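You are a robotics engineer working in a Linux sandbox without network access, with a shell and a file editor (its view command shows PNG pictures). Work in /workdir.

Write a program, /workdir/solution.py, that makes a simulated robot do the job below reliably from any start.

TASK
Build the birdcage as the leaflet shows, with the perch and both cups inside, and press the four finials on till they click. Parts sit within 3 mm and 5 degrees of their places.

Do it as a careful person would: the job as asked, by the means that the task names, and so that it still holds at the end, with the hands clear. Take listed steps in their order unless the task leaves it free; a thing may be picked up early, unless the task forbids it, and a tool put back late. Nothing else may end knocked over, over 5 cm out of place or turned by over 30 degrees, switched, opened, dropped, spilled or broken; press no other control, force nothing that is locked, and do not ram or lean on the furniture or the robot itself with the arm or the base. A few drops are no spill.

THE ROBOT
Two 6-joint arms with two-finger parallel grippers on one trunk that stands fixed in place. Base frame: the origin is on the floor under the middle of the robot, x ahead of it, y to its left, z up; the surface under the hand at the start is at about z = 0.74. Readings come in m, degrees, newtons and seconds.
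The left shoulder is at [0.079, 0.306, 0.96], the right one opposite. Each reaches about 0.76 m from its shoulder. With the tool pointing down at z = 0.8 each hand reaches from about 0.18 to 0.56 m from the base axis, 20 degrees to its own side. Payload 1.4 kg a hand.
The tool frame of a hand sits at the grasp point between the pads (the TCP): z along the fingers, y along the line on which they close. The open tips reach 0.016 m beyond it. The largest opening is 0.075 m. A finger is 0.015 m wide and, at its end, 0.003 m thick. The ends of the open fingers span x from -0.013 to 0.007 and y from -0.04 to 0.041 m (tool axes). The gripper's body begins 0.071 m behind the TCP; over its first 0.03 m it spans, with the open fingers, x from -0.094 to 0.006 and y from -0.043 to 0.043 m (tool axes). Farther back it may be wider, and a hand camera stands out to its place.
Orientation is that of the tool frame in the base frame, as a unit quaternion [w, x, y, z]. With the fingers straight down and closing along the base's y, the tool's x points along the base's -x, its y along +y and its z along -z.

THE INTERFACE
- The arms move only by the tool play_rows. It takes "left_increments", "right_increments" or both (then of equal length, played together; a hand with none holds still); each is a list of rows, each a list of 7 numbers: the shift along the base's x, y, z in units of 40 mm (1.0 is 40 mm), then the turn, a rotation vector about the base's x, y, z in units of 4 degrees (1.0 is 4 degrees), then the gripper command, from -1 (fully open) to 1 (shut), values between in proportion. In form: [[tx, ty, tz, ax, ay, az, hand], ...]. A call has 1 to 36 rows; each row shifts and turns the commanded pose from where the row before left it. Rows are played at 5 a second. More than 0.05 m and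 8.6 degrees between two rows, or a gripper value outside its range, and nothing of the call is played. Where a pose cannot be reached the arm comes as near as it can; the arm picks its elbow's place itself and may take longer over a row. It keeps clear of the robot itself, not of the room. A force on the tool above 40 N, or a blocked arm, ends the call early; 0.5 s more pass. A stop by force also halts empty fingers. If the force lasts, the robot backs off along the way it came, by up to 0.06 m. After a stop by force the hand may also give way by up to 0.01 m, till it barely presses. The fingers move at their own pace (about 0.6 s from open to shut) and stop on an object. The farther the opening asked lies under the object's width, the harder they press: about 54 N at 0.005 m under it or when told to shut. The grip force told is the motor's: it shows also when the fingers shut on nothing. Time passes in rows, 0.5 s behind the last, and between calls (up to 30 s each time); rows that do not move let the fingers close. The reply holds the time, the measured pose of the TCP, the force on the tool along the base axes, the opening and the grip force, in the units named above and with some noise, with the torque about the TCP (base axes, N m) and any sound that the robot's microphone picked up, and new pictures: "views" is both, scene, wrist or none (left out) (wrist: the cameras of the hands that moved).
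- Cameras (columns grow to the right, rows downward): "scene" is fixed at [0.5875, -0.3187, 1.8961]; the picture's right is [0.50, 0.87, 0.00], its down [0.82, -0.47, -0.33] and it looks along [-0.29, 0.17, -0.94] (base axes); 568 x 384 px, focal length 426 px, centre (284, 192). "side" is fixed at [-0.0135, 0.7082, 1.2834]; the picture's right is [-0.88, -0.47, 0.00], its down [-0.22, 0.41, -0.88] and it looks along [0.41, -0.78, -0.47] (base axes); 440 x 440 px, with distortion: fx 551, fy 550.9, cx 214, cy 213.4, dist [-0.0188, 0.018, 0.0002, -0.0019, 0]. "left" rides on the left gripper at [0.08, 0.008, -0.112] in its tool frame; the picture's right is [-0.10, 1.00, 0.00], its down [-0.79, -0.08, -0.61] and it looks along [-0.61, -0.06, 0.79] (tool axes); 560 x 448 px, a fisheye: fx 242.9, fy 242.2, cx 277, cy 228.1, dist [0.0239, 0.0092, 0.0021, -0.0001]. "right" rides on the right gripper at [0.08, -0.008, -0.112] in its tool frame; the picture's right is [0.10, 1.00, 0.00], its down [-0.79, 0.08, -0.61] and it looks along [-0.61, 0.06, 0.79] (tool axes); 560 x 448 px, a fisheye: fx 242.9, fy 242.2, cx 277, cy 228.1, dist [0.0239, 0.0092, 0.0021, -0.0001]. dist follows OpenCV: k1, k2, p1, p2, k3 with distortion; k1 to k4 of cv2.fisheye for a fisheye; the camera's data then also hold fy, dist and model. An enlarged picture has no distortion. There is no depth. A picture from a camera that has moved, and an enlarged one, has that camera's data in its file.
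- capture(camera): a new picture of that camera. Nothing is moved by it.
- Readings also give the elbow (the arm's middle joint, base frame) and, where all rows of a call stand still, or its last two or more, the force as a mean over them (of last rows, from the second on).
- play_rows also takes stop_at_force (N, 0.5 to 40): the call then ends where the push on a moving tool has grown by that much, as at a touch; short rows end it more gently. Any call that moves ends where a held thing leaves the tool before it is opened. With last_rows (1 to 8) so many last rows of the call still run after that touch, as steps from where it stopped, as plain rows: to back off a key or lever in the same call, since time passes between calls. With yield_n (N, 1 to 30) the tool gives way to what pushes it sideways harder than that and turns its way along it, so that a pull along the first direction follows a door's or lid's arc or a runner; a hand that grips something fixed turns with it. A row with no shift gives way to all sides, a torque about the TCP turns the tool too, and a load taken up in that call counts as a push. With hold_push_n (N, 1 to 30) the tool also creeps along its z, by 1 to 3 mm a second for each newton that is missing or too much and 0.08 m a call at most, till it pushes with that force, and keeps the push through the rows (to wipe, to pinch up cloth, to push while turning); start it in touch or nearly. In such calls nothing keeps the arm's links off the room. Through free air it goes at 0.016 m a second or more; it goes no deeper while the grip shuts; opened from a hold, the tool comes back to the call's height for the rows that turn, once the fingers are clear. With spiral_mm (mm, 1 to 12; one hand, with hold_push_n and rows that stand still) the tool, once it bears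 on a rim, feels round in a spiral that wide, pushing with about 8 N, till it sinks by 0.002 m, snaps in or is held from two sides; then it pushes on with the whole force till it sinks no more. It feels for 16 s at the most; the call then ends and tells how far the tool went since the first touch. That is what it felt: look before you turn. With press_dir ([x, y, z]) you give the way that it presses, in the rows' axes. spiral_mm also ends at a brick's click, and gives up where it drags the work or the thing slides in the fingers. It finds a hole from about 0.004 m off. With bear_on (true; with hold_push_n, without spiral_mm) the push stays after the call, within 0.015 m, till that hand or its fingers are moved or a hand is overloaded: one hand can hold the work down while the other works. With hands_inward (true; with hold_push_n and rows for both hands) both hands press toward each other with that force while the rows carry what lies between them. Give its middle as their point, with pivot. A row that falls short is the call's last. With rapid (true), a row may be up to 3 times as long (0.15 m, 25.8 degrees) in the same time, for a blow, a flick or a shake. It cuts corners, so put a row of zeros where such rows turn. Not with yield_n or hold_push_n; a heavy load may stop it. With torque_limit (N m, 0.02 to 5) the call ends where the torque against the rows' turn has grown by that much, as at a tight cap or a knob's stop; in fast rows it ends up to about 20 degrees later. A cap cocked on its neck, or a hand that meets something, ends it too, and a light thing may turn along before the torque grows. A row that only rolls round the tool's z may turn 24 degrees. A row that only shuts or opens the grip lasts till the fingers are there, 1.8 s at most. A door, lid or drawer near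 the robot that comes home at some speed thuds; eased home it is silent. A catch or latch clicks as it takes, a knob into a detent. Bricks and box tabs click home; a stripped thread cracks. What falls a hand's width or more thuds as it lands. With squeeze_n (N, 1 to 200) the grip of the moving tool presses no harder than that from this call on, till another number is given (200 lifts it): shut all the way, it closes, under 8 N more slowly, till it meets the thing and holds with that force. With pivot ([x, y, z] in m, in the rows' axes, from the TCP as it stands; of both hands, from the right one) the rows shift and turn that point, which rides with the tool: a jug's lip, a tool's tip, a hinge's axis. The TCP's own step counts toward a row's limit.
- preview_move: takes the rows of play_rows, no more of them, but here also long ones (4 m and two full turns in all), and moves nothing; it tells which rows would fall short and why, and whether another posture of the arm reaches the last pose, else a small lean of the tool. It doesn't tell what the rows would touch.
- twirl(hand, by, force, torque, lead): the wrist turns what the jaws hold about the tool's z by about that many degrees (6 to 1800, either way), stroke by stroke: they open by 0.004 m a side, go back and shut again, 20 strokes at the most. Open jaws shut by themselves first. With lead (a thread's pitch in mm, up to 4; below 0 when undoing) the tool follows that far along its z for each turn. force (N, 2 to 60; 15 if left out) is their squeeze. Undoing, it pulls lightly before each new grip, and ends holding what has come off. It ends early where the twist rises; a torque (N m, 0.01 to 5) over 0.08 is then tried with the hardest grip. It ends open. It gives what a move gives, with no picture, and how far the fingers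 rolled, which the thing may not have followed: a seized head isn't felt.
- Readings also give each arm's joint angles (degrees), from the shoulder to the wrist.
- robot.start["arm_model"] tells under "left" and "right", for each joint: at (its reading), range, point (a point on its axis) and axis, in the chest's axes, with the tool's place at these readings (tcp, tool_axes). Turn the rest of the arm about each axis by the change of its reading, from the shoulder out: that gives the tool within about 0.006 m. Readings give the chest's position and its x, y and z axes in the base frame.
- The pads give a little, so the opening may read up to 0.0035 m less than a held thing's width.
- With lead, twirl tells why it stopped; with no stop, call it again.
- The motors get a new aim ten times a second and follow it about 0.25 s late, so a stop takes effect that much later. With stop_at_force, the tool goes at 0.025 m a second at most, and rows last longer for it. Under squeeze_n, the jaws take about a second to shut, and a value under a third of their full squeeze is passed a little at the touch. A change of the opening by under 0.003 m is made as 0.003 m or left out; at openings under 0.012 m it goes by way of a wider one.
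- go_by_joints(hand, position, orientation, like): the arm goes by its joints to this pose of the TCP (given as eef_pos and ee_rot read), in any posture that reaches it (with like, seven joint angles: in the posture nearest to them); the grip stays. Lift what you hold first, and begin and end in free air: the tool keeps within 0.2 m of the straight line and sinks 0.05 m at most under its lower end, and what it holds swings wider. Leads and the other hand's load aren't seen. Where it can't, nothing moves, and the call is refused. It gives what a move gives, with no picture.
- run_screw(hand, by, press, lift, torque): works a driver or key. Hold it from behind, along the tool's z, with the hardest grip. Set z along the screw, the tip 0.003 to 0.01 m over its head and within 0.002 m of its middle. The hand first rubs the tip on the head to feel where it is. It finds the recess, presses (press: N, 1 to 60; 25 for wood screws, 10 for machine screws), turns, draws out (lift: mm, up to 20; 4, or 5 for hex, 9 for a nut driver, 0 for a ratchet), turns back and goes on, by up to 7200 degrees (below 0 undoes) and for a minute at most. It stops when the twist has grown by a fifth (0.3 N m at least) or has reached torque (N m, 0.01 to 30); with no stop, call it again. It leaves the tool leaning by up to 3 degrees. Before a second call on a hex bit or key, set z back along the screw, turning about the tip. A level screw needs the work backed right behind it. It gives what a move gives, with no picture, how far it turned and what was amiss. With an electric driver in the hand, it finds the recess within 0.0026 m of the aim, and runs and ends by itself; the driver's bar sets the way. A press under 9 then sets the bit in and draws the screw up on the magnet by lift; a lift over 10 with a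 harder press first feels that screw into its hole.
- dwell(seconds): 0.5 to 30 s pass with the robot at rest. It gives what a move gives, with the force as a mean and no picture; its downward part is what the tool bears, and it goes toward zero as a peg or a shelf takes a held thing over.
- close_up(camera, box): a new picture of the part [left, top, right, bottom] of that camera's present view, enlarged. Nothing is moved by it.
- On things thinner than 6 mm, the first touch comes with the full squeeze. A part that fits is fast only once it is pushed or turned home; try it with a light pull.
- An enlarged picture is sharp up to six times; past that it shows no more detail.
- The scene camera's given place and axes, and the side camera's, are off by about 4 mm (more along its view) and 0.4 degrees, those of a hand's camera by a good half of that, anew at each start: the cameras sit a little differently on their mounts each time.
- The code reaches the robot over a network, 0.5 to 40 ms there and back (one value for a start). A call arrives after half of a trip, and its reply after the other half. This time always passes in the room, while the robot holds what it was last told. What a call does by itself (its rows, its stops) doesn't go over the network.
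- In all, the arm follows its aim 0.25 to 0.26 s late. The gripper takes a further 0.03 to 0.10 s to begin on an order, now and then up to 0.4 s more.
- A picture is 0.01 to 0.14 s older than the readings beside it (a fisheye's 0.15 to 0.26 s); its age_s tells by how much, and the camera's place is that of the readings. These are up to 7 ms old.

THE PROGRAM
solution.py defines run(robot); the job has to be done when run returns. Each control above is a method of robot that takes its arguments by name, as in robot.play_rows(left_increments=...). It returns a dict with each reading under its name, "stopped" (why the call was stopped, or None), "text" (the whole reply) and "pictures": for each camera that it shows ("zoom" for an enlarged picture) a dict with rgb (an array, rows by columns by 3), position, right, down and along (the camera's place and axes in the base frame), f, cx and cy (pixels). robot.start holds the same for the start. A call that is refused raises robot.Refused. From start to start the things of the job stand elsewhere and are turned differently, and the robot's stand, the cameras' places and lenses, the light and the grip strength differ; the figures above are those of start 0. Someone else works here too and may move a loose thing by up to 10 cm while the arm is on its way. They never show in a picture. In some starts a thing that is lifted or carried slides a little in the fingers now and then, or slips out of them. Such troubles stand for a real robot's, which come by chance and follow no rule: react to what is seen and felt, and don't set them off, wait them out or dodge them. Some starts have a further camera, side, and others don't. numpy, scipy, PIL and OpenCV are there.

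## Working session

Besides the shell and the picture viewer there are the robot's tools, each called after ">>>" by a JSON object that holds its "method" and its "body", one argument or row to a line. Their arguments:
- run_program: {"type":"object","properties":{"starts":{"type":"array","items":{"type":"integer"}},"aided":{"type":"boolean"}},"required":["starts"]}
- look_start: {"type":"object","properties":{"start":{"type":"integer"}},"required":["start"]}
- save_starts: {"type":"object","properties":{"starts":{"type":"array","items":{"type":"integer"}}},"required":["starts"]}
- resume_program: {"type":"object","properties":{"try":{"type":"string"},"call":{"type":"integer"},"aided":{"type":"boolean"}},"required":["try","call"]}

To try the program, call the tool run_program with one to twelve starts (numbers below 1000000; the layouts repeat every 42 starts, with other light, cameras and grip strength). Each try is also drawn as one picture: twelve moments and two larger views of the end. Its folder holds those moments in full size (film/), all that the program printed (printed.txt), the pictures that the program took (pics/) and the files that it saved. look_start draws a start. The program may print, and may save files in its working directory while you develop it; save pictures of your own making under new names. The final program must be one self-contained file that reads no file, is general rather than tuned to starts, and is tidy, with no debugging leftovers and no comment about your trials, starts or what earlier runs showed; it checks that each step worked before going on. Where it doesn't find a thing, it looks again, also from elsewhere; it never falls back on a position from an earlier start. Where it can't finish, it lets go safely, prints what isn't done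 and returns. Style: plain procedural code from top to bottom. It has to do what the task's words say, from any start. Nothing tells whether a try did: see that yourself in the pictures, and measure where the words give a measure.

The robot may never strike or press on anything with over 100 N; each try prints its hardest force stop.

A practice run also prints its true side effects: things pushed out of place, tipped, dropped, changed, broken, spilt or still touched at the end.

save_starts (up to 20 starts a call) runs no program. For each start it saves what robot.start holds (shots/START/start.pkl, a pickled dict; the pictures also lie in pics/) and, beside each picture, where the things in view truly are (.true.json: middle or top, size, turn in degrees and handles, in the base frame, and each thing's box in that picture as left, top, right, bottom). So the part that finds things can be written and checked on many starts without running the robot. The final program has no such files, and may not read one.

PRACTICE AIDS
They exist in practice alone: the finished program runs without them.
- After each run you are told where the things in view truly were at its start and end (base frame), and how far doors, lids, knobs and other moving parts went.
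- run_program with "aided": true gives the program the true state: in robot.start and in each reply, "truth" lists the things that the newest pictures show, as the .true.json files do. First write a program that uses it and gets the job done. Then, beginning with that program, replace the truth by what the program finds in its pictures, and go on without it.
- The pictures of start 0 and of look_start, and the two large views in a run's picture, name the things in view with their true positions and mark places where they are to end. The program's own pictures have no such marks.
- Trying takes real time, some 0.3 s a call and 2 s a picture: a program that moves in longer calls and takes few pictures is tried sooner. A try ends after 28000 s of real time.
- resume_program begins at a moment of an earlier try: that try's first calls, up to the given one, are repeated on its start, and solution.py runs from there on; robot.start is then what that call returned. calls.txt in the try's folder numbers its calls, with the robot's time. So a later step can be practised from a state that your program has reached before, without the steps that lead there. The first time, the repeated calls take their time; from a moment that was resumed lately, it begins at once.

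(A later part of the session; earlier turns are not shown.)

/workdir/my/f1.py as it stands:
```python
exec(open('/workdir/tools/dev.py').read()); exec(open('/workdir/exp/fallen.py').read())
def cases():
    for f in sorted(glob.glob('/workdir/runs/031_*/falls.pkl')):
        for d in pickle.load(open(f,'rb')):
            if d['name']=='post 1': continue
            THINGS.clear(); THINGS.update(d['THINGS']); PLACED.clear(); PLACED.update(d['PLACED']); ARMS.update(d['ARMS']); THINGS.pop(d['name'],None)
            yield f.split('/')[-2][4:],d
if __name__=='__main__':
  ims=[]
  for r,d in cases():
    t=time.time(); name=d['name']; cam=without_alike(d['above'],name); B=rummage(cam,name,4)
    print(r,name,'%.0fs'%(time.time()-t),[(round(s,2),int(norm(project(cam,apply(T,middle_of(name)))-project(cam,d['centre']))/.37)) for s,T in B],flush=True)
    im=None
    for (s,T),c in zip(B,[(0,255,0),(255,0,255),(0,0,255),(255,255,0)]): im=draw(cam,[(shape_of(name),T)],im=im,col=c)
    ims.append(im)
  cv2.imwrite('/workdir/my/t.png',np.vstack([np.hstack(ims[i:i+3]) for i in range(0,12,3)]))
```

```bash
cd /workdir; wc -l src/*; cat my/f4.py
```

```text
    84 src/10_geometry.py
    14 src/15_colours.py
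    79 src/20_shapes.py
   199 src/25_parts.py
   128 src/30_arms.py
   250 src/40_vision.py
   210 src/50_motion.py
   116 src/55_looking.py
   194 src/60_survey.py
    78 src/62_fallen.py
    29 src/64_survey.py
   317 src/70_planning.py
   220 src/75_handling.py
   239 src/80_fitting.py
   124 src/90_job.py
  2281 total
src=open('/workdir/my/f1.py').read().split("if __name__")[0].replace("; exec(open('/workdir/exp/fallen.py').read())","")
exec(src)
P={(r,n):T for r,n,T in pickle.load(open('/workdir/my/f3.pkl','rb'))}
for r,d in cases():
    name=d['name']
    if (r,name) not in P or (r,name)==('start8','perch'): continue
    T=P[r,name]; T=shift((d['centre']-apply(T,middle_of(name)))[2]*Z)@T
    THINGS[name]=T; FALLEN.clear(); FALLEN.add(name)
    for a in ARMS.values(): a['load']=None
    for hop in range(3):
        t=time.time(); p=plan_upright(name)
        if not p: print(r,name,'NONE %.0fs'%(time.time()-t)); break
        h=p['hand']; print(r,name,h,'%.2f'%p['score'],(posture(h,THINGS[name]@p['grasp'])/DEG).round(),(posture(h,p['goal']@p['grasp'])/DEG).round(),p['goal'][:3,3].round(2),'up' if p['goal'][2,2]>.9 else 'laid','%.0fs'%(time.time()-t),flush=True)
        THINGS[name]=p['goal']
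        if p['goal'][2,2]>.9: print('    then',[round(x['score'],2) for x in rehearse([name],{})]); break
```

```bash
cd /workdir; cat src/70_planning*
```

```text
# ---------------------------------------------------------------- choosing grasps and places

HOVER = 0.05        # how far over a thing the open hand stops to look at it
CLEAR = 0.025       # how far over its seat's mouth a part is brought
TILTS = np.array([pointing(0, tilt) for tilt in np.arange(-180, 180, 5) * DEG])
PINCH_TILTS = np.array([pointing(0, tilt) for tilt in np.r_[-110:-75:10, 35:60:5, 60:115:10] * DEG])


def grasps_of(name, T, askew=False):
    """Tool poses in a thing's frame that close about level and come from above while it stands at T.

    Askew, they take no heed of how it is turned."""
    grip, upright = grip_of(name), turn(-rotation_of(T) * bool(askew))
    points = {tuple(grip['point'] * [side, 1, 1]) for side in (1, -1)}
    yaws = np.array([shift(point) @ upright @ turn(yaw * Z) for point in points for yaw in grip['yaws']])
    grasps = np.vstack(yaws[:, None] @ (PINCH_TILTS if toppled(name) else TILTS) @ shift(-grip['pad']))
    tools, slope = T @ grasps, 0.72 if name in tumbled() else 0.27
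    return grasps[(np.abs(tools[:, 2, 1]) < slope) & (tools[:, 2, 2] < -0.55)]


def raised(tools, height):
    """Tool poses higher up by so much; those by the robot's platform are drawn away from it as well."""
    result = np.array(tools)
    result[..., :3, 3] += height * (Z + X * np.clip((0.21 - tools[..., 0, 3:]) / 0.03, 0, 1))
    return result


def ease(hand, tools, height):
    """How well tool poses, and the way up from them, suit an arm; below -5 they cannot be taken.

    An arm that is nearly stretched out has little reach in hand, and wobbles."""
    low, high = posture(hand, tools), posture(hand, raised(tools, height))
    free, elbow = np.minimum(leeway(low), leeway(high)), np.minimum(low[..., 2], high[..., 2])
    tilt = np.arctan2(-tools[..., 2, 0], -tools[..., 2, 2])
    score = np.minimum(free / (25 * DEG), 1) - 0.5 * (tilt / (45 * DEG) - 0.25) ** 2 - 2 * np.abs(tools[..., 2, 1])
    score -= (np.clip(62 * DEG - elbow, 0, 1) / (25 * DEG)) ** 2
    return np.where((free > 4 * DEG) & (np.abs(tilt) < 56 * DEG), score, -9)


def roominess(hand, tools, height, opening, bodies):
    """The same for the room round the hand."""
    way = np.array([raised(tools, h) for h in np.linspace(0, height, int(height / 0.03) + 2)])
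    room = room_for(hand, posture(hand, way), opening, bodies).min(0)
    return np.where(room > 2.5 * MM, np.minimum(room / (8 * MM), 1), -9)


def blindness(hand, tools, points, bodies):
    """How nearly the bodies hide these points from the hand's camera at these tool poses, from 0 to 1."""
    lenses, points = (tools @ ARMS[hand]['mount'])[:, None, :3, 3], points[:, None]
    sight = points + np.linspace(0.15, 0.9, 14)[:, None] * (lenses - points)
    return np.clip(1 - gap(np.pad(sight, ((0, 0), (0, 0), (0, 1))), bodies) / 0.01, 0, 1)


def shunned(tools):
    """How like these tool poses are to grasps that have failed."""
    return sum(np.exp(-((tools - T) ** 2 * [1, 1, 1, 600]).sum((-1, -2)) / 0.6) for T in SPOILT)


def plan_move(name, goals, drop, costs=0.0, askew=0.0):
    """The best hand, grasp and goal for lifting a thing and lowering it by so much to a goal.

    Askew is how much wider the hand opens in order to pinch it whichever way it lies."""
    start, goals, opening, plans = THINGS[name], np.array(goals), grip_of(name)['opening'] + askew, []
    for hand in ARMS:
        grasps = grasps_of(name, start, askew)
        grasps = grasps[ease(hand, start @ grasps, HOVER) > -5]
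        score = ease(hand, goals[:, None] @ grasps, drop) - np.reshape(costs, (-1, 1))
        score += ease(hand, start @ grasps, HOVER) - np.minimum(0.7 * shunned(start @ grasps), 2.5)
        useful = np.nonzero(score.max(0) > -5)[0]
        if not len(useful):
            continue
        bodies = obstacles(name) if name == 'floor' or name in PANELS and toppled(name) else obstacles()
        score[:, useful] += roominess(hand, start @ grasps[useful], HOVER, opening, bodies)
        order = np.argsort(-score, axis=None)[:min((score > -4).sum(), 3000)]
        for first in range(0, len(order), 200):
            goal, grasp = np.unravel_index(order[first:first + 200], score.shape)
            tools = goals[goal] @ grasps[grasp]
            total = score[goal, grasp] + roominess(hand, tools, drop, opening, obstacles(name))
            if name not in PANELS:
                up = grip_of(name)['depth'] * Z
                total -= blindness(hand, shift(up) @ tools, goals[goal, :3, 3] + up / 3, obstacles(name)[1:])
            k = total.argmax()
            if total[k] > -4:
                plans.append({'score': total[k], 'name': name, 'hand': hand, 'grasp': grasps[grasp[k]],
                              'goal': goals[goal[k]], 'askew': askew})
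                break
    return best_of(plans)


def best_of(plans):
    return max(filter(None, plans), key=lambda plan: plan['score'], default=None)


def approach_of(name):
    """How high over its seat a part arrives: a panel has to pass the posts' pins too."""
    return grip_of(name)['depth'] + CLEAR + (0.015 if name in PANELS else 0)


def reach(name, floors):
    """For floor poses and each of a part's seats, how well the best grasp suits both taking and fitting."""
    goals = floors[:, None, None] @ SEATS[kind_of(name)]
    result = np.full(goals.shape[:3], -9.0)
    for hand in ARMS:
        grasps = grasps_of(name, THINGS[name])
        taking = ease(hand, THINGS[name] @ grasps, HOVER)
        for grasp, score in zip(grasps[taking > -5], taking[taking > -5]):
            result = np.maximum(result, np.minimum(score, ease(hand, goals @ grasp, approach_of(name))))
    return result.max(-1)


def worst_reach(names, floors, free):
    """How well like parts can be shared out among these seats, judged by the hardest one."""
    table = [reach(name, floors) for name in names]
    return np.max([np.min([np.ones(len(floors))] + [row[:, k] for row, k in zip(table, order)], 0)
                   for order in itertools.permutations(free, len(names))], 0)


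def free_seats(name):
    taken = [T[:3, 3] for T in PLACED.values()] + [np.ones(3)]
    return [k for k, seat in enumerate(SEATS[kind_of(name)]) if norm(taken - seat[0, :3, 3]).min() > MM]


@contextlib.contextmanager
def imagining(floor, placed):
    """Plan as if the floor lay at this pose with these further parts, as {name: seat}, built in."""
    saved = dict(THINGS), dict(PLACED)
    PLACED.update(placed)
    THINGS.update({name: floor @ seat for name, seat in PLACED.items()}, floor=floor)
    yield
    for table, entries in zip((THINGS, PLACED), saved):
        table.clear()
        table.update(entries)


def rehearse(names, known):
    """Plans that fit all these parts, in the order whose hardest move is the easiest; none if they cannot be."""
    key = tuple((name, *free_seats(name)) for name in names)
    if key not in known:
        orders, floor = [], THINGS['floor']
        firsts = [name for name in names if name in FALLEN] or names
        for name, k in [(name, k) for name in firsts for k in free_seats(name)]:
            plan = plan_move(name, floor @ SEATS[kind_of(name)][k], approach_of(name))
            if plan:
                with imagining(floor, {name: inv(floor) @ plan['goal']}):
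                    orders.append([plan] + rehearse([like for like in names if like != name], known))
        known[key] = max((plans for plans in orders if len(plans) == len(names)), key=merit, default=[])
    return known[key]


def merit(plans):
    scores = [plan['score'] for plan in plans] or [-9]
    return min(scores) + 0.1 * np.mean(scores)


def footprint(T, margin):
    """The floor's place and the room round it, as a body."""
    return bulk(((-106 - margin, -81 - margin, 0), (106 + margin, 81 + margin, 200))), T


def floor_places():
    """Poses in front of the robot where the floor would be clear of all big things."""
    floors = np.array([place(x, y, TABLE, yaw * DEG) for x in np.arange(0.28, 0.43, 0.02)
                       for y in np.arange(-0.2, 0.15, 0.02) for yaw in range(0, 360, 15)])
    balls = carried(floors, part_balls(SHAPES['floor']))
    room = gap(balls, bodies_of(name for name in THINGS if name not in ['floor', *CUPS, *FINIALS]))
    return floors[(room > 0.018) & (balls[..., 0].min(1) > 0.215)]


def rehearse_cage(floor):
    """The merit of the hardest step of building the cage on a floor that lies at this pose."""
    placed, merits = {}, []
    for step in (['perch'], POSTS, PANELS[:3], ['door panel'], ['roof']):
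        with imagining(floor, placed):
            plans = rehearse(step, {})
        placed.update({plan['name']: inv(floor) @ plan['goal'] for plan in plans})
        merits.append(merit(plans))
    return min(merits)


def work_place():
    """Where the floor should lie so that the arms can bring every part to its seat."""
    floors = floor_places()
    score = worst_reach(POSTS, floors, range(4))
    best = np.argsort(-score)[:150]
    floors, score = floors[best], score[best]
    for names in (['perch'], ['long panel'], ['door panel'], ['short panel 1', 'short panel 2'], ['roof']):
        score = np.minimum(score, worst_reach(names, floors, range(len(names))))
    score = np.minimum(score, [handiness(FINIALS[0], shift(-0.25 * Y) @ T[None], T)[0] for T in floors])
    score += [0.1 * np.clip((plan_move('floor', [T], 0.03) or {'score': 0})['score'] / 3, 0, 1) for T in floors]
    rehearsed = []
    for k in np.argsort(-score)[:10]:
        rehearsed.append((rehearse_cage(floors[k]), k))
        if max(rehearsed)[0] > 3.7 - 0.15 * len(rehearsed):
            break
    if max(rehearsed)[0] < -5:
        raise Trouble('there is no place to build the cage')
    return floors[max(rehearsed)[1]]


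def plan_floor(goal):
    """Bring the floor to its place, or as near to it as one grasp allows."""
    floors = floor_places()
    floors = floors[gap(carried(floors, part_balls(SHAPES['floor'])), bodies_of(CUPS + FINIALS)) > 0.012]
    costs = 1.5 + 4 * norm(floors[:, :3, 3] - goal[:3, 3]) + 0.7 * norm(floors[:, :3, 0] - goal[:3, 0])
    return plan_move('floor', [goal, *floors], 0.03, np.r_[0, costs])


def handiness(name, spots, floor):
    """How well a round part could be brought from each of these spots to the hardest of its seats."""
    grasps = np.array([[shift(grip_of(name)['point']) @ pointing(yaw * DEG, tilt * DEG) for yaw in range(0, 360, 30)]
                       for tilt in (0, 15, 30, 45)])
    result = []
    for hand in ARMS:
        taking = ease(hand, spots[:, None, None] @ grasps, HOVER).max(-1)
        fitting = ease(hand, floor @ SEATS[kind_of(name)][:, :1, None] @ grasps, approach_of(name)).max(-1)
        result.append(np.minimum(taking[:, None], fitting).max(-1))
    return np.max(result, 0).min(-1)


def room_round(name, floor):
    """What a small part has to keep out of: a cup the floor's place, a finial also the cage's shadow."""
    return footprint(floor, 70 if name in FINIALS else 15)


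def lies(name):
    return THINGS[name][2, 2] < 0.7


def awkward(name, floor):
    """Whether a cup or a finial has to be moved before it can be fitted."""
    T = THINGS[name]
    near = gap(carried(T, part_balls(shape_of(name))), [room_round(name, floor)]) < 0
    return lies(name) or near or footing(name, T)[2, 3] > TABLE or handiness(name, T[None], floor)[0] < 0.2


def plan_aside(name, floor):
    """Stand a cup or a finial on an open, handy spot; a finial that is hard to stand up is first laid handier."""
    spots = np.array([place(x, y, TABLE) for x in np.arange(0.24, 0.56, 0.04) for y in np.arange(-0.6, 0.45, 0.04)])
    balls = carried(spots, np.array([[0, 0, 0, 0.03]]))
    room = gap(balls, bodies_of(thing for thing in THINGS if thing != name))
    free = (room > 0.012) & (gap(balls, [room_round(name, floor)]) > 0)
    spots, room = spots[free], room[free]
    cost = 0.5 * norm(spots[:, :3, 3] - THINGS[name][:3, 3]) + 8 * np.maximum(0.04 - room, 0)
    cost += np.minimum(2 * (0.7 - np.minimum(handiness(name, spots, floor), 0.7)), 2)
    spots = np.vstack(spots[:, None] @ [turn(yaw * DEG * Z) for yaw in range(0, 360, 30)])
    cost = np.repeat(cost, 12)
    leans = np.array([0, 10, 20] if lies(name) else [0]) * DEG
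    rests = np.array([shift(lying(name)[2, 3] * np.sin(lean) * Z) @ turn(lean * Y) for lean in leans])
    plan = plan_move(name, np.vstack(spots[:, None] @ rests), 0.03, np.ravel(cost[:, None] + 2 * leans))
    if not lies(name) or plan and plan['score'] > 1.5:
        return plan
    grasps, laid = grasps_of(name, lying(name)), spots @ lying(name)
    grasps = grasps[(rests[-1] @ grasps)[:, 2, 2] < -0.55]
    handy = np.max([np.minimum(ease(hand, laid[:, None] @ grasps, HOVER),
                               ease(hand, (spots @ rests[-1])[:, None] @ grasps, 0.03)).max(-1) for hand in ARMS], 0)
    cost += 2 * (1 - np.maximum(handy, -1)) + (norm(spots[:, :3, 3] - THINGS[name][:3, 3]) < 0.05)
    return best_of([plan, plan_move(name, laid, 0.03, cost)]) or plan_move(name, laid, 0.03, cost, 0.011)


def onward(name, poses, grasps, goals, merits, drop):
    """How well a part could be brought from each of these poses to the best of the goals, by one of the grasps."""
    result = []
    for hand in ARMS:
        arriving = np.minimum(ease(hand, goals[:, None] @ grasps, drop), np.reshape(merits, (-1, 1))).max(0)
        tools = poses[:, None] @ grasps
        score = np.minimum(ease(hand, tools, HOVER), arriving)
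        if (score > -1).any():
            score[score > -1] += roominess(hand, tools[score > -1], 0.01, 0.03, obstacles(name)) - 1
        result.append(score.max(-1))
    return np.max(result, 0)


def plan_upright(name):
    """Stand a fallen part on an open spot from which it can be fitted; if it lies awkwardly, first lay it handier."""
    floor, others = THINGS['floor'], bodies_of(thing for thing in THINGS if thing != name)
    spots = np.array([place(x, y, TABLE, yaw * DEG) for x in np.arange(0.26, 0.55, 0.04)
                      for y in np.arange(-0.5, 0.51, 0.04) for yaw in range(0, 360, 30)])

    def on_open_spots(lean, roll):
        poses = spots @ grounded(name, 0, lean, roll)
        balls = carried(poses, part_balls(shape_of(name)))
        room = np.minimum(gap(balls, others), balls[..., 0].min(1) - 0.19)
        return poses[room > 0.02], 25 * np.maximum(0.05 - room[room > 0.02], 0)

    stands, cost = on_open_spots(0, 0)
    goals = floor @ np.vstack(SEATS[kind_of(name)][free_seats(name)])
    with imagining(floor, {name: np.eye(4)}):
        grasps = grasps_of(name, np.eye(4))[::3]
        merits = onward(name, stands, grasps[np.abs(grasps[:, 2, 2]) > 0.7], goals, 0.8, approach_of(name)) - cost
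    stands, merits = stands[merits > -1], merits[merits > -1]
    plan = plan_move(name, stands, 0.03, 1.5 * (0.8 - merits)) if len(stands) else None
    if plan and plan['score'] > 0.5 or not toppled(name) or not len(stands):
        return plan
    roll = 90 * DEG * round(np.arctan2(THINGS[name][2, 0], THINGS[name][2, 1]) / (90 * DEG))
    laid, cost = on_open_spots(90 * DEG, roll)
    grasps = grasps_of(name, grounded(name, 0, 90 * DEG, roll))
    merits = onward(name, laid, grasps[grasps[:, 2, 2] < -0.55], stands, merits, 0.03) - cost
    return plan_move(name, laid[merits > -1], 0.03, -2 * merits[merits > -1]) or plan if merits.max() > -1 else plan


def plan_pull(goal):
    """Where the floor cannot be gripped: how to draw it nearer by a recess, along a line through its middle."""
    floor, bodies, plans = THINGS['floor'], obstacles('floor'), []
    turns = np.array([pointing(yaw * DEG, tilt * DEG) for yaw in ROUND for tilt in (0, 10, 20, 30, 40)])
    for (x, y), length, hand in itertools.product(RECESSES.values(), (-0.1, -0.06, 0.06, 0.1), ARMS):
        way = floor[:3, :3] @ unit(np.array([x, y, 0.0])) * length
        if gap(carried(shift(way) @ floor, part_balls(SHAPES['floor'])), bodies[1:]) < 0.01:
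            continue
        tools = shift(apply(floor, (x * MM, y * MM, (FLOOR_TOP - 6) * MM))) @ turns @ shift(-FINGERTIP)
        score = np.min([ease(hand, T, HOVER) + roominess(hand, T, HOVER, 0, bodies)
                        for T in (tools, shift(way) @ tools)], 0)
        if score.max() > -4:
            plans.append({'score': score.max() + 30 * way @ unit(goal[:3, 3] - floor[:3, 3]), 'hand': hand,
                          'hook': inv(floor) @ tools[score.argmax()], 'way': way})
    return best_of(plans)
```

```bash
cd /workdir; cat src/25_parts.py src/62_fallen.py src/64_survey.py
```

```text
# ---------------------------------------------------------------- the kit (in mm)

CORNERS = [(-90, -65), (90, -65), (90, 65), (-90, 65)]    # of the floor, whose +y is the perch's side
PERCH_HOLE = (0, 18)
RECESSES = {'seed cup': (-50, -28), 'water cup': (50, -28)}
FLOOR_TOP, RECESS_DEPTH, POST_HEIGHT, PANEL_HEIGHT, ROOF_PLATE = 24, 8, 130, 128, 8


def floor_shape():
    part = shape()
    box(part, (-106, -81, 0), (106, 81, FLOOR_TOP), 'teal')
    for x, y in CORNERS:
        square_hole(part, x, y, FLOOR_TOP, 15, 'teal')
    square_hole(part, *PERCH_HOLE, FLOOR_TOP, 13, 'teal')
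    for x, y in RECESSES.values():
        circle(part, (x, y, FLOOR_TOP), 18.5, (0, 1), (-1, 0), 'teal', 40)
    return finish(part, ((-106, -81, 0), (106, 81, FLOOR_TOP)))


def post_shape():
    """From its shoulder up; the grooves face +x and +y."""
    part, g, top = shape(), 4.5, POST_HEIGHT
    rim = [(-10, -10), (10, -10), (10, -g), (5, -g), (5, g), (10, g), (10, 10), (g, 10), (g, 5), (-g, 5),
           (-g, 10), (-10, 10)]
    outline(part, rim, top, Z, 'wood', 1.5)
    for i in (0, 1, 5, 6, 10, 11):
        a, b = (np.array([*rim[(i + k) % 12], 0.0]) for k in (0, 1))
        edge(part, a, b, -Z, unit(np.cross(b - a, Z)), 'tenon', 0.7)
    for i in (0, 1, 2, 5, 6, 7, 10, 11):
        a, b, c = (np.array([*rim[(i + k) % 12], 0.0]) for k in (-1, 0, 1))
        edge(part, b, b + top * Z, unit(np.cross(b - a, Z)), unit(np.cross(c - b, Z)), 'wood', 4)
    for low, high in (((-10, -10), (5, 5)), ((-10, -10), (10, -g)), ((-10, -10), (-g, 10)), ((g, g), (10, 10))):
        box(part, (*low, 0), (*high, top))
    box(part, (-7, -7, -14.2), (7, 7, 0), 'tenon', 1.5, ('+z', '-z'))      # down to its chamfer
    outline(part, [(-7, -7), (7, -7), (7, 7), (-7, 7)], -14.2, -Z, 'tenon', 0.5)
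    turned(part, (0, 0, top), [(4, 0), (4, 17.5), (2.4, 20)], 'wood')
    circle(part, (0, 0, top + 20), 2.4, (0, 1), (0.8, 0.6), 'wood', 8)
    return finish(part, ((-10, -10, 0), (10, 10, top)), ((-7, -7, -16), (7, 7, 0)), ((-4, -4, top), (4, 4, top + 20)))


def panel_shape(width):
    part, h, top = shape(), width / 2, PANEL_HEIGHT
    box(part, (-h, -4, top - 14), (h, 4, top), 'cream', 4, ('-x', '+x'))
    box(part, (-h, -4, 0), (h, 4, 22), 'cream', 4, ('-x', '+x'))
    for k in (-1, 1):
        box(part, (min(k * h, k * (h - 10)), -4, 0), (max(k * h, k * (h - 10)), 4, top), 'cream', 4, ('-z', '+z'))
        edge(part, (k * h, -4, top), (k * h, 4, top), k * X, Z, 'cream', 2)
        edge(part, (k * h, -4, 0), (k * h, 4, 0), k * X, -Z, 'cream', 2)
    return finish(part, ((-h, -4, 0), (h, 4, top)))


def perch_shape():
    """From its shoulder up; the bar runs along x."""
    part = shape()
    box(part, (-6, -6, -15), (6, 6, 0), 'wood', 1.5, ('+z',))
    box(part, (-8, -8, 0), (8, 8, 7), 'wood', 2)
    turned(part, (0, 0, 0), [(6, 7), (6, 59.5)], 'wood', Z, 3)
    turned(part, (0, 0, 59.5), [(6.5, -58), (6.5, 58)], 'wood', X, 4)
    for k in (-1, 1):
        circle(part, (58 * k, 0, 59.5), 6.5, (0, k), (1, 0), 'wood', 16, X)
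    return finish(part, ((-7, -7, -15), (7, 7, 53)), ((-58, -6, 53), (58, 6, 66)))


def cup_shape(colour):
    part = shape()
    turned(part, (0, 0, 0), [(18, 1.5), (18, 31)], colour, step=3)
    circle(part, (0, 0, 1.5), 18, (0, -1), (1, 0), colour, 48)
    circle(part, (0, 0, 31), 18, (0.7, 0.7), (1, 0), colour, 48)
    circle(part, (0, 0, 32), 17, (-0.45, 0.89), (0.7, 0.7), colour, 40)
    circle(part, (0, 0, 31), 15, (-0.45, 0.89), (-1, 0), colour, 40)
    return finish(part, ((-16, -16, 0), (16, 16, 32)))


def roof_shape():
    part = shape()
    box(part, (-103, -78, 0), (103, 78, ROOF_PLATE), 'teal')
    for x, y in CORNERS:
        circle(part, (x, y, ROOF_PLATE), 4.5, (0, 1), (-1, 0), 'teal', 16)
    turned(part, (0, 0, 0), [(13, 62), (13, 76), (8, 81)], 'wood')
    circle(part, (0, 0, 81), 8, (0, 1), (0.7, 0.7), 'wood', 16)
    solid(part, [(x, y, z) for x in (-68, 68) for y, z in ((-54, 8), (54, 8), (-7, 52), (7, 52))])
    return finish(part, ((-103, -78, 0), (103, 78, ROOF_PLATE)), ((-68, -50, 8), (68, 50, 26)),
                  ((-68, -30, 26), (68, 30, 44)), ((-68, -7, 44), (68, 7, 52)), ((-11, -11, 52), (11, 11, 81)))


def finial_shape():
    part = shape()
    turned(part, (0, 0, 0), [(9, 0), (9, 15), (6.3, 21.3), (1.9, 25)], 'red', step=0.8)
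    circle(part, (0, 0, 0), 9, (0, -1), (1, 0), 'red', 40)
    circle(part, (0, 0, 15), 9, (0.92, 0.39), (1, 0), 'red', 40)
    circle(part, (0, 0, 21.3), 6.3, (0.64, 0.77), (0.92, 0.39), 'red', 24)
    circle(part, (0, 0, 25), 1.9, (0, 1), (0.7, 0.7), 'red', 6)
    return finish(part, ((-8, -8, 0), (8, 8, 23)))


def rack_shape():
    """The panels' rack with the posts' holder and the perch's stand, from under the first panel."""
    part = shape()
    blocks = [((-96, -15, 0), (96, 153, 18.5)), ((-36, 180, 0), (56, 268, 22)), ((-127, 192, 0), (-83, 236, 22))]
    for low, high in blocks:
        box(part, low, high, 'brown', 5)
    return finish(part, *blocks)


def leaflet_shape():
    """The leaning card, from the middle of its foot."""
    part, face = shape(), unit(np.array([-271, 0, 140.0]))
    solid(part, [(x, y, z) for x, z in ((0, 0), (140, 271), (142, 0)) for y in (-212, 212)])
    edge(part, (0, -212, 0), (0, 212, 0), face, -Z, 'cream', 8)
    for k in (-1, 1):
        edge(part, (0, 212 * k, 0), (140, 212 * k, 271), face, k * Y, 'cream', 8)
    return finish(part, *[((z * 0.48 - 4, -218, z), (220, 218, z + 30)) for z in range(0, 290, 30)])


def finger_shape(half):
    """Both fingers in the tool's frame at this half opening."""
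    part = shape()
    front = [(6.37, 2.6, 14.58), (6.37, 5.28, 0), (6.37, 7.43, -12), (6.37, 13.74, -27), (6.37, 23.3, -50)]
    back = [(-4.51, 0, 14.58), (-17.54, 0, 0), (-27.98, 0, -17), (-38.29, 0, -33), (-80, 0, -50)]
    for side in (1, -1):
        a, b = ([(x, side * (half + y), z) for x, y, z in rim] for rim in (front, back))
        solid(part, a + b + [(x, side * half, z) for x, _, z in a])
        for k in range(4):
            edge(part, a[k], a[k + 1], X, side * Y, 'black', 1.5)
        for k in range(3):
            edge(part, b[k], b[k + 1], -side * Y, unit(Z - X), 'black', 1.5)
        edge(part, b[0], (6.37, side * half, 14.58), -side * Y, Z, 'black', 1.5)
        edge(part, a[0], (6.37, side * half, 14.58), X, Z, 'black', 1.5)
    return finish(part)


SHAPES = {'floor': floor_shape(), 'rack': rack_shape(), 'roof': roof_shape(), 'perch': perch_shape(),
          'post': post_shape(), 'finial': finial_shape(), 'seed cup': cup_shape('yellow'),
          'water cup': cup_shape('blue'), 'door panel': panel_shape(169), 'long panel': panel_shape(169),
          'short panel': panel_shape(119), 'leaflet': leaflet_shape()}
IN_RACK = {'door panel': place(0, 0, 0.006), 'long panel': place(0, 0.046, 0.006),
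           'short panel 1': place(0, 0.092, 0.006), 'short panel 2': place(0, 0.138, 0.006),
           'post 1': place(-0.018, 0.198, 0.022, -90 * DEG), 'post 2': place(-0.018, 0.25, 0.022, -90 * DEG),
           'post 3': place(0.038, 0.198, 0.022, -90 * DEG), 'post 4': place(0.038, 0.25, 0.022, -90 * DEG),
           'perch': place(-0.105, 0.214, 0.022, 90 * DEG)}

CUPS = list(RECESSES)
POSTS = [f'post {k}' for k in (1, 2, 3, 4)]
PANELS = ['long panel', 'short panel 1', 'short panel 2', 'door panel']
FINIALS = [f'finial {k}' for k in (1, 2, 3, 4)]
ROUND = range(0, 360, 15)


def seats(spots, z, yaws):
    return np.array([[place(x * MM, y * MM, z * MM, yaw * DEG) for yaw in yaws] for x, y in spots])


# Where each kind of part belongs on the floor, as the leaflet shows it: per seat, the ways it may be turned.
ROOF_LEVEL = FLOOR_TOP + POST_HEIGHT
SEATS = {**{name: seats([spot], FLOOR_TOP - RECESS_DEPTH, ROUND) for name, spot in RECESSES.items()},
         'perch': seats([PERCH_HOLE], FLOOR_TOP, (0, 180)),
         'post': np.vstack([seats([corner], FLOOR_TOP, [90 * k]) for k, corner in enumerate(CORNERS)]),
         'long panel': seats([(0, 65)], FLOOR_TOP, (0, 180)), 'door panel': seats([(0, -65)], FLOOR_TOP, (0, 180)),
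         'short panel': seats([(-90, 0), (90, 0)], FLOOR_TOP, (90, 270)),
         'roof': seats([(0, 0)], ROOF_LEVEL, (0, 180)), 'finial': seats(CORNERS, ROOF_LEVEL + ROOF_PLATE, ROUND)}

# Per kind: the gripped point, the yaws to grip it from, where the pads meet it, its width there, the opening
# to come with, how high to lift it, how far it slides into its seat (mm and degrees), and the squeeze (N).
GRIPS = {'floor': ((0, -28, 20.5), (90, 270), (1, 0, 11), 63, 75, 30, 0, 200),
         'cup': ((0, 0, 23.5), ROUND, (-2, 0, 6), 36, 56, 30, RECESS_DEPTH, 30),
         'perch': ((0, 0, 59), (0, 180), (-6, 0, -9), 13, 34, 35, 15, 200),
         'post': ((0, 0, 108), (0, 90, 180, 270), (-4, 0, 0), 20, 38, 35, 16, 200),
         'panel': ((0, 0, 121), (0, 180), (-7, 0, -6), 8, 28, 40, POST_HEIGHT, 200),
         'roof': ((0, 0, 69), ROUND, (-3, 0, 4), 26, 50, 30, 20, 200),
         'finial': ((0, 0, 9), ROUND, (1, 0, 11), 18, 32, 30, 12, 200)}

# The same for parts of the rack that have toppled: they are pinched with the fingertips, a panel by a stile.
PINCHES = {'perch': ((0, 0, 32), (90, 270), (2, 0, 10), 12, 30, 35, 15, 200),
           'post': ((0, 0, 80), (0, 90, 180, 270), (1, 0, 8), 20, 40, 35, 16, 200),
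           **{kind: ((stile, 0, 60), (90, 270), (3, 0, 12), 10, 18, 35, POST_HEIGHT, 200)
              for kind, stile in (('long panel', 79.7), ('door panel', 79.7), ('short panel', 54.7))}}


def kind_of(name):
    return name.rstrip(' 1234')


def shape_of(name):
    return SHAPES[kind_of(name)]


def grip_of(name):
    entry = PINCHES[kind_of(name)] if toppled(name) else GRIPS[kind_of(name).split()[-1]]
    point, yaws, pad, width, opening, lift, depth, squeeze = entry
    return {'point': np.array(point) * MM, 'yaws': np.array(yaws) * DEG, 'pad': np.array(pad) * MM, 'width': width * MM,
            'opening': opening * MM, 'lift': lift * MM, 'depth': depth * MM, 'squeeze': squeeze}


def lying(name):
    """A round part on its side, with its top toward x."""
    grip = grip_of(name)
    return shift(grip['width'] / 2 * Z) @ turn(90 * DEG * Y) @ shift(-grip['point'])


# ---------------------------------------------------------------- finding posts, panels and a perch that have fallen

def middle_of(name):
    corners = corners_of([(shape_of(name), np.eye(4))])
    return (corners.min(0) + corners.max(0)) / 2


def grounded(name, yaw, lean, roll=0.0):
    """A part's pose with its middle over the origin and its lowest point at level zero."""
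    T = turn(yaw * Z) @ turn(lean * X) @ turn(roll * Z) @ shift(-middle_of(name))
    return shift(-corners_of([(shape_of(name), T)])[:, 2].min() * Z) @ T


def rolls_of(name):
    """The turns about a part's upright axis that only its grooves would show."""
    return [turn(k * 90 * DEG * Z) for k in range(4 if name in POSTS else 1)]


def rummage(cam, name, spots):
    """The likeliest few of many random poses, lying, leaning or standing, for a part over one of these spots."""
    found, middle = [], spots.mean(0)
    for _ in range(1200):
        lean, roll = RNG.normal(size=2) * RNG.choice((0, 0.25, 0.6)) * [1, 0.4]
        lean = RNG.choice((90 * DEG + lean, lean / 2), p=(0.85, 0.15))
        rolls = rolls_of(name)
        T = shift(middle) @ grounded(name, RNG.uniform(0, 2 * np.pi), lean, roll) @ rolls[RNG.integers(len(rolls))]
        e = expected_edges(cam, [(shape_of(name), T)], [], np.eye(6)[:3])
        pick = np.unique(np.c_[e['pixels'] // 10, e['across'].round()], axis=0, return_index=True)[1]
        score = match(cam, e, pick, spots - middle, 2) - 0.35 * len(pick)
        found.append((score.max(), shift(spots[score.argmax()] - middle) @ T))
    return [T for _, T in sorted(found, key=lambda f: -f[0])[:10]]


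def trace(cam, name, guesses, spread):
    """Fit a part, free to move any way (by mm and degrees), from each guess; the best supported fits come first."""
    screens, fits = [PLATFORM] + bodies_of(thing for thing in THINGS if thing != name), []
    for T in guesses:
        twists = freedom(T @ shift(middle_of(name)), [spread] * 3, [spread] * 3)
        found = fit([cam], [(shape_of(name), T)], twists, screens)
        fits.append(dict(found, support=found['count'] * (found['share'] - 0.3), pose=found['move'] @ T))
    return sorted(fits, key=lambda found: -found['support'])


def find_fallen(robot, above, name):
    """Look for a part wherever the picture from above has changed since it left the rack; gives its pose, or None."""
    change = np.clip(norm(toned(above) - toned(BEFORE[name])) / 0.8 - 1, 0, 1)
    change = cv2.dilate(cv2.medianBlur(change, 3), np.ones((3, 3)))
    pixels = np.moveaxis(np.indices(change.shape)[::-1], 0, -1)
    places, (low, high) = on_level(above, pixels, TABLE), np.transpose(WORK_AREA)
    left, fits = change * ((places[..., :2] > low) & (places[..., :2] < high)).all(-1), []
    flips = [about(middle_of(name), end * Y) @ roll for end in (0, np.pi) for roll in rolls_of(name)]
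    while left.sum() > 100 and len(fits) < 4:
        middle = places.reshape(-1, 3)[cv2.GaussianBlur(left, (0, 0), 14).argmax()]
        left = left * (norm(places - middle) > 0.09)
        zoom = enlarged(robot, 'scene', above, middle + 0.13 * np.array([X, -X, Y, -Y]))
        new = sample(change, project(above, on_level(zoom, pixels, TABLE)))
        zoom['maps'] = {colour: colour_map(zoom, colour) * new for colour in ('wood', 'tenon', 'cream')}
        spots = on_level(zoom, pixels[::8, ::8][cv2.dilate(new, np.ones((61, 61)))[::8, ::8] > 0], TABLE)
        best = trace(zoom, name, rummage(zoom, name, spots), 6)[:3]
        best = trace(zoom, name, [found['pose'] @ flip for found in best for flip in flips], 4)[:3]
        fits.append(trace(zoom, name, [found['pose'] for found in best] * 2, 4)[0])
    best = max(fits, key=lambda found: found['support'], default=None)
    return best['pose'] if best and best['support'] > 30 and best['share'] > 0.55 else None


def see_fallen(robot, hand, name, spread):
    """Look with a hand's camera at how a fallen part really rests; gives by how much it was thought turned."""
    expected, cam = THINGS.pop(name), snapshot(robot, hand)
    rolls = rolls_of(name) if expected[2, 2] > 0.75 and spread > 2 else [np.eye(4)]
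    best = trace(cam, name, [expected @ roll for roll in rolls] * 3, spread)[0]
    best = trace(cam, name, [best['pose']] * 2, spread / 2)[0]
    if best['share'] < 0.5:
        raise Trouble(f'the {name} is not where it was')
    T, middle = best['pose'], middle_of(name)
    THINGS[name] = T if angle(T[:3, 2], Z) > 4 * DEG else place(*apply(T, middle), yaw_of(T)) @ shift(-middle)
    return norm(rotation_of(T @ inv(expected)))


# ---------------------------------------------------------------- taking stock

def survey(robot, anew=False):
    """Find whatever is not known, from above and failing that with the hands' cameras."""
    if not (missing() or anew):
        return
    above = from_above(robot)
    forget_moved(robot, above)
    spot_all(robot, 'scene', above)
    for name in [name for name in missing() if name in tumbled() and 'rack' in THINGS]:
        T = find_fallen(robot, above, name)     # where nothing has changed, it may have dropped back into its slot
        THINGS[name] = THINGS['rack'] @ IN_RACK[name] if T is None else T
    search_by_hand(robot, above)
    if missing():
        raise Trouble('nowhere to be seen: ' + ', '.join(missing()))


def wake(robot):
    for table in (THINGS, PLACED, FALLEN, SPOILT, BEFORE):
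        table.clear()
    for hand in SIDE:
        T = reading(robot.start, hand)
        ARMS[hand] = {'aim': T, 'grip': -1.0, 'load': None, 'heard': '', 'error': np.zeros(len(ERROR_SPREAD)),
                      'doubt': np.diag(ERROR_SPREAD ** 2), 'looked from': joints(hand, T)}
    take_readings(robot.start)
    for hand in SIDE:
        find_mount(hand, robot.start['pictures'][hand])
```

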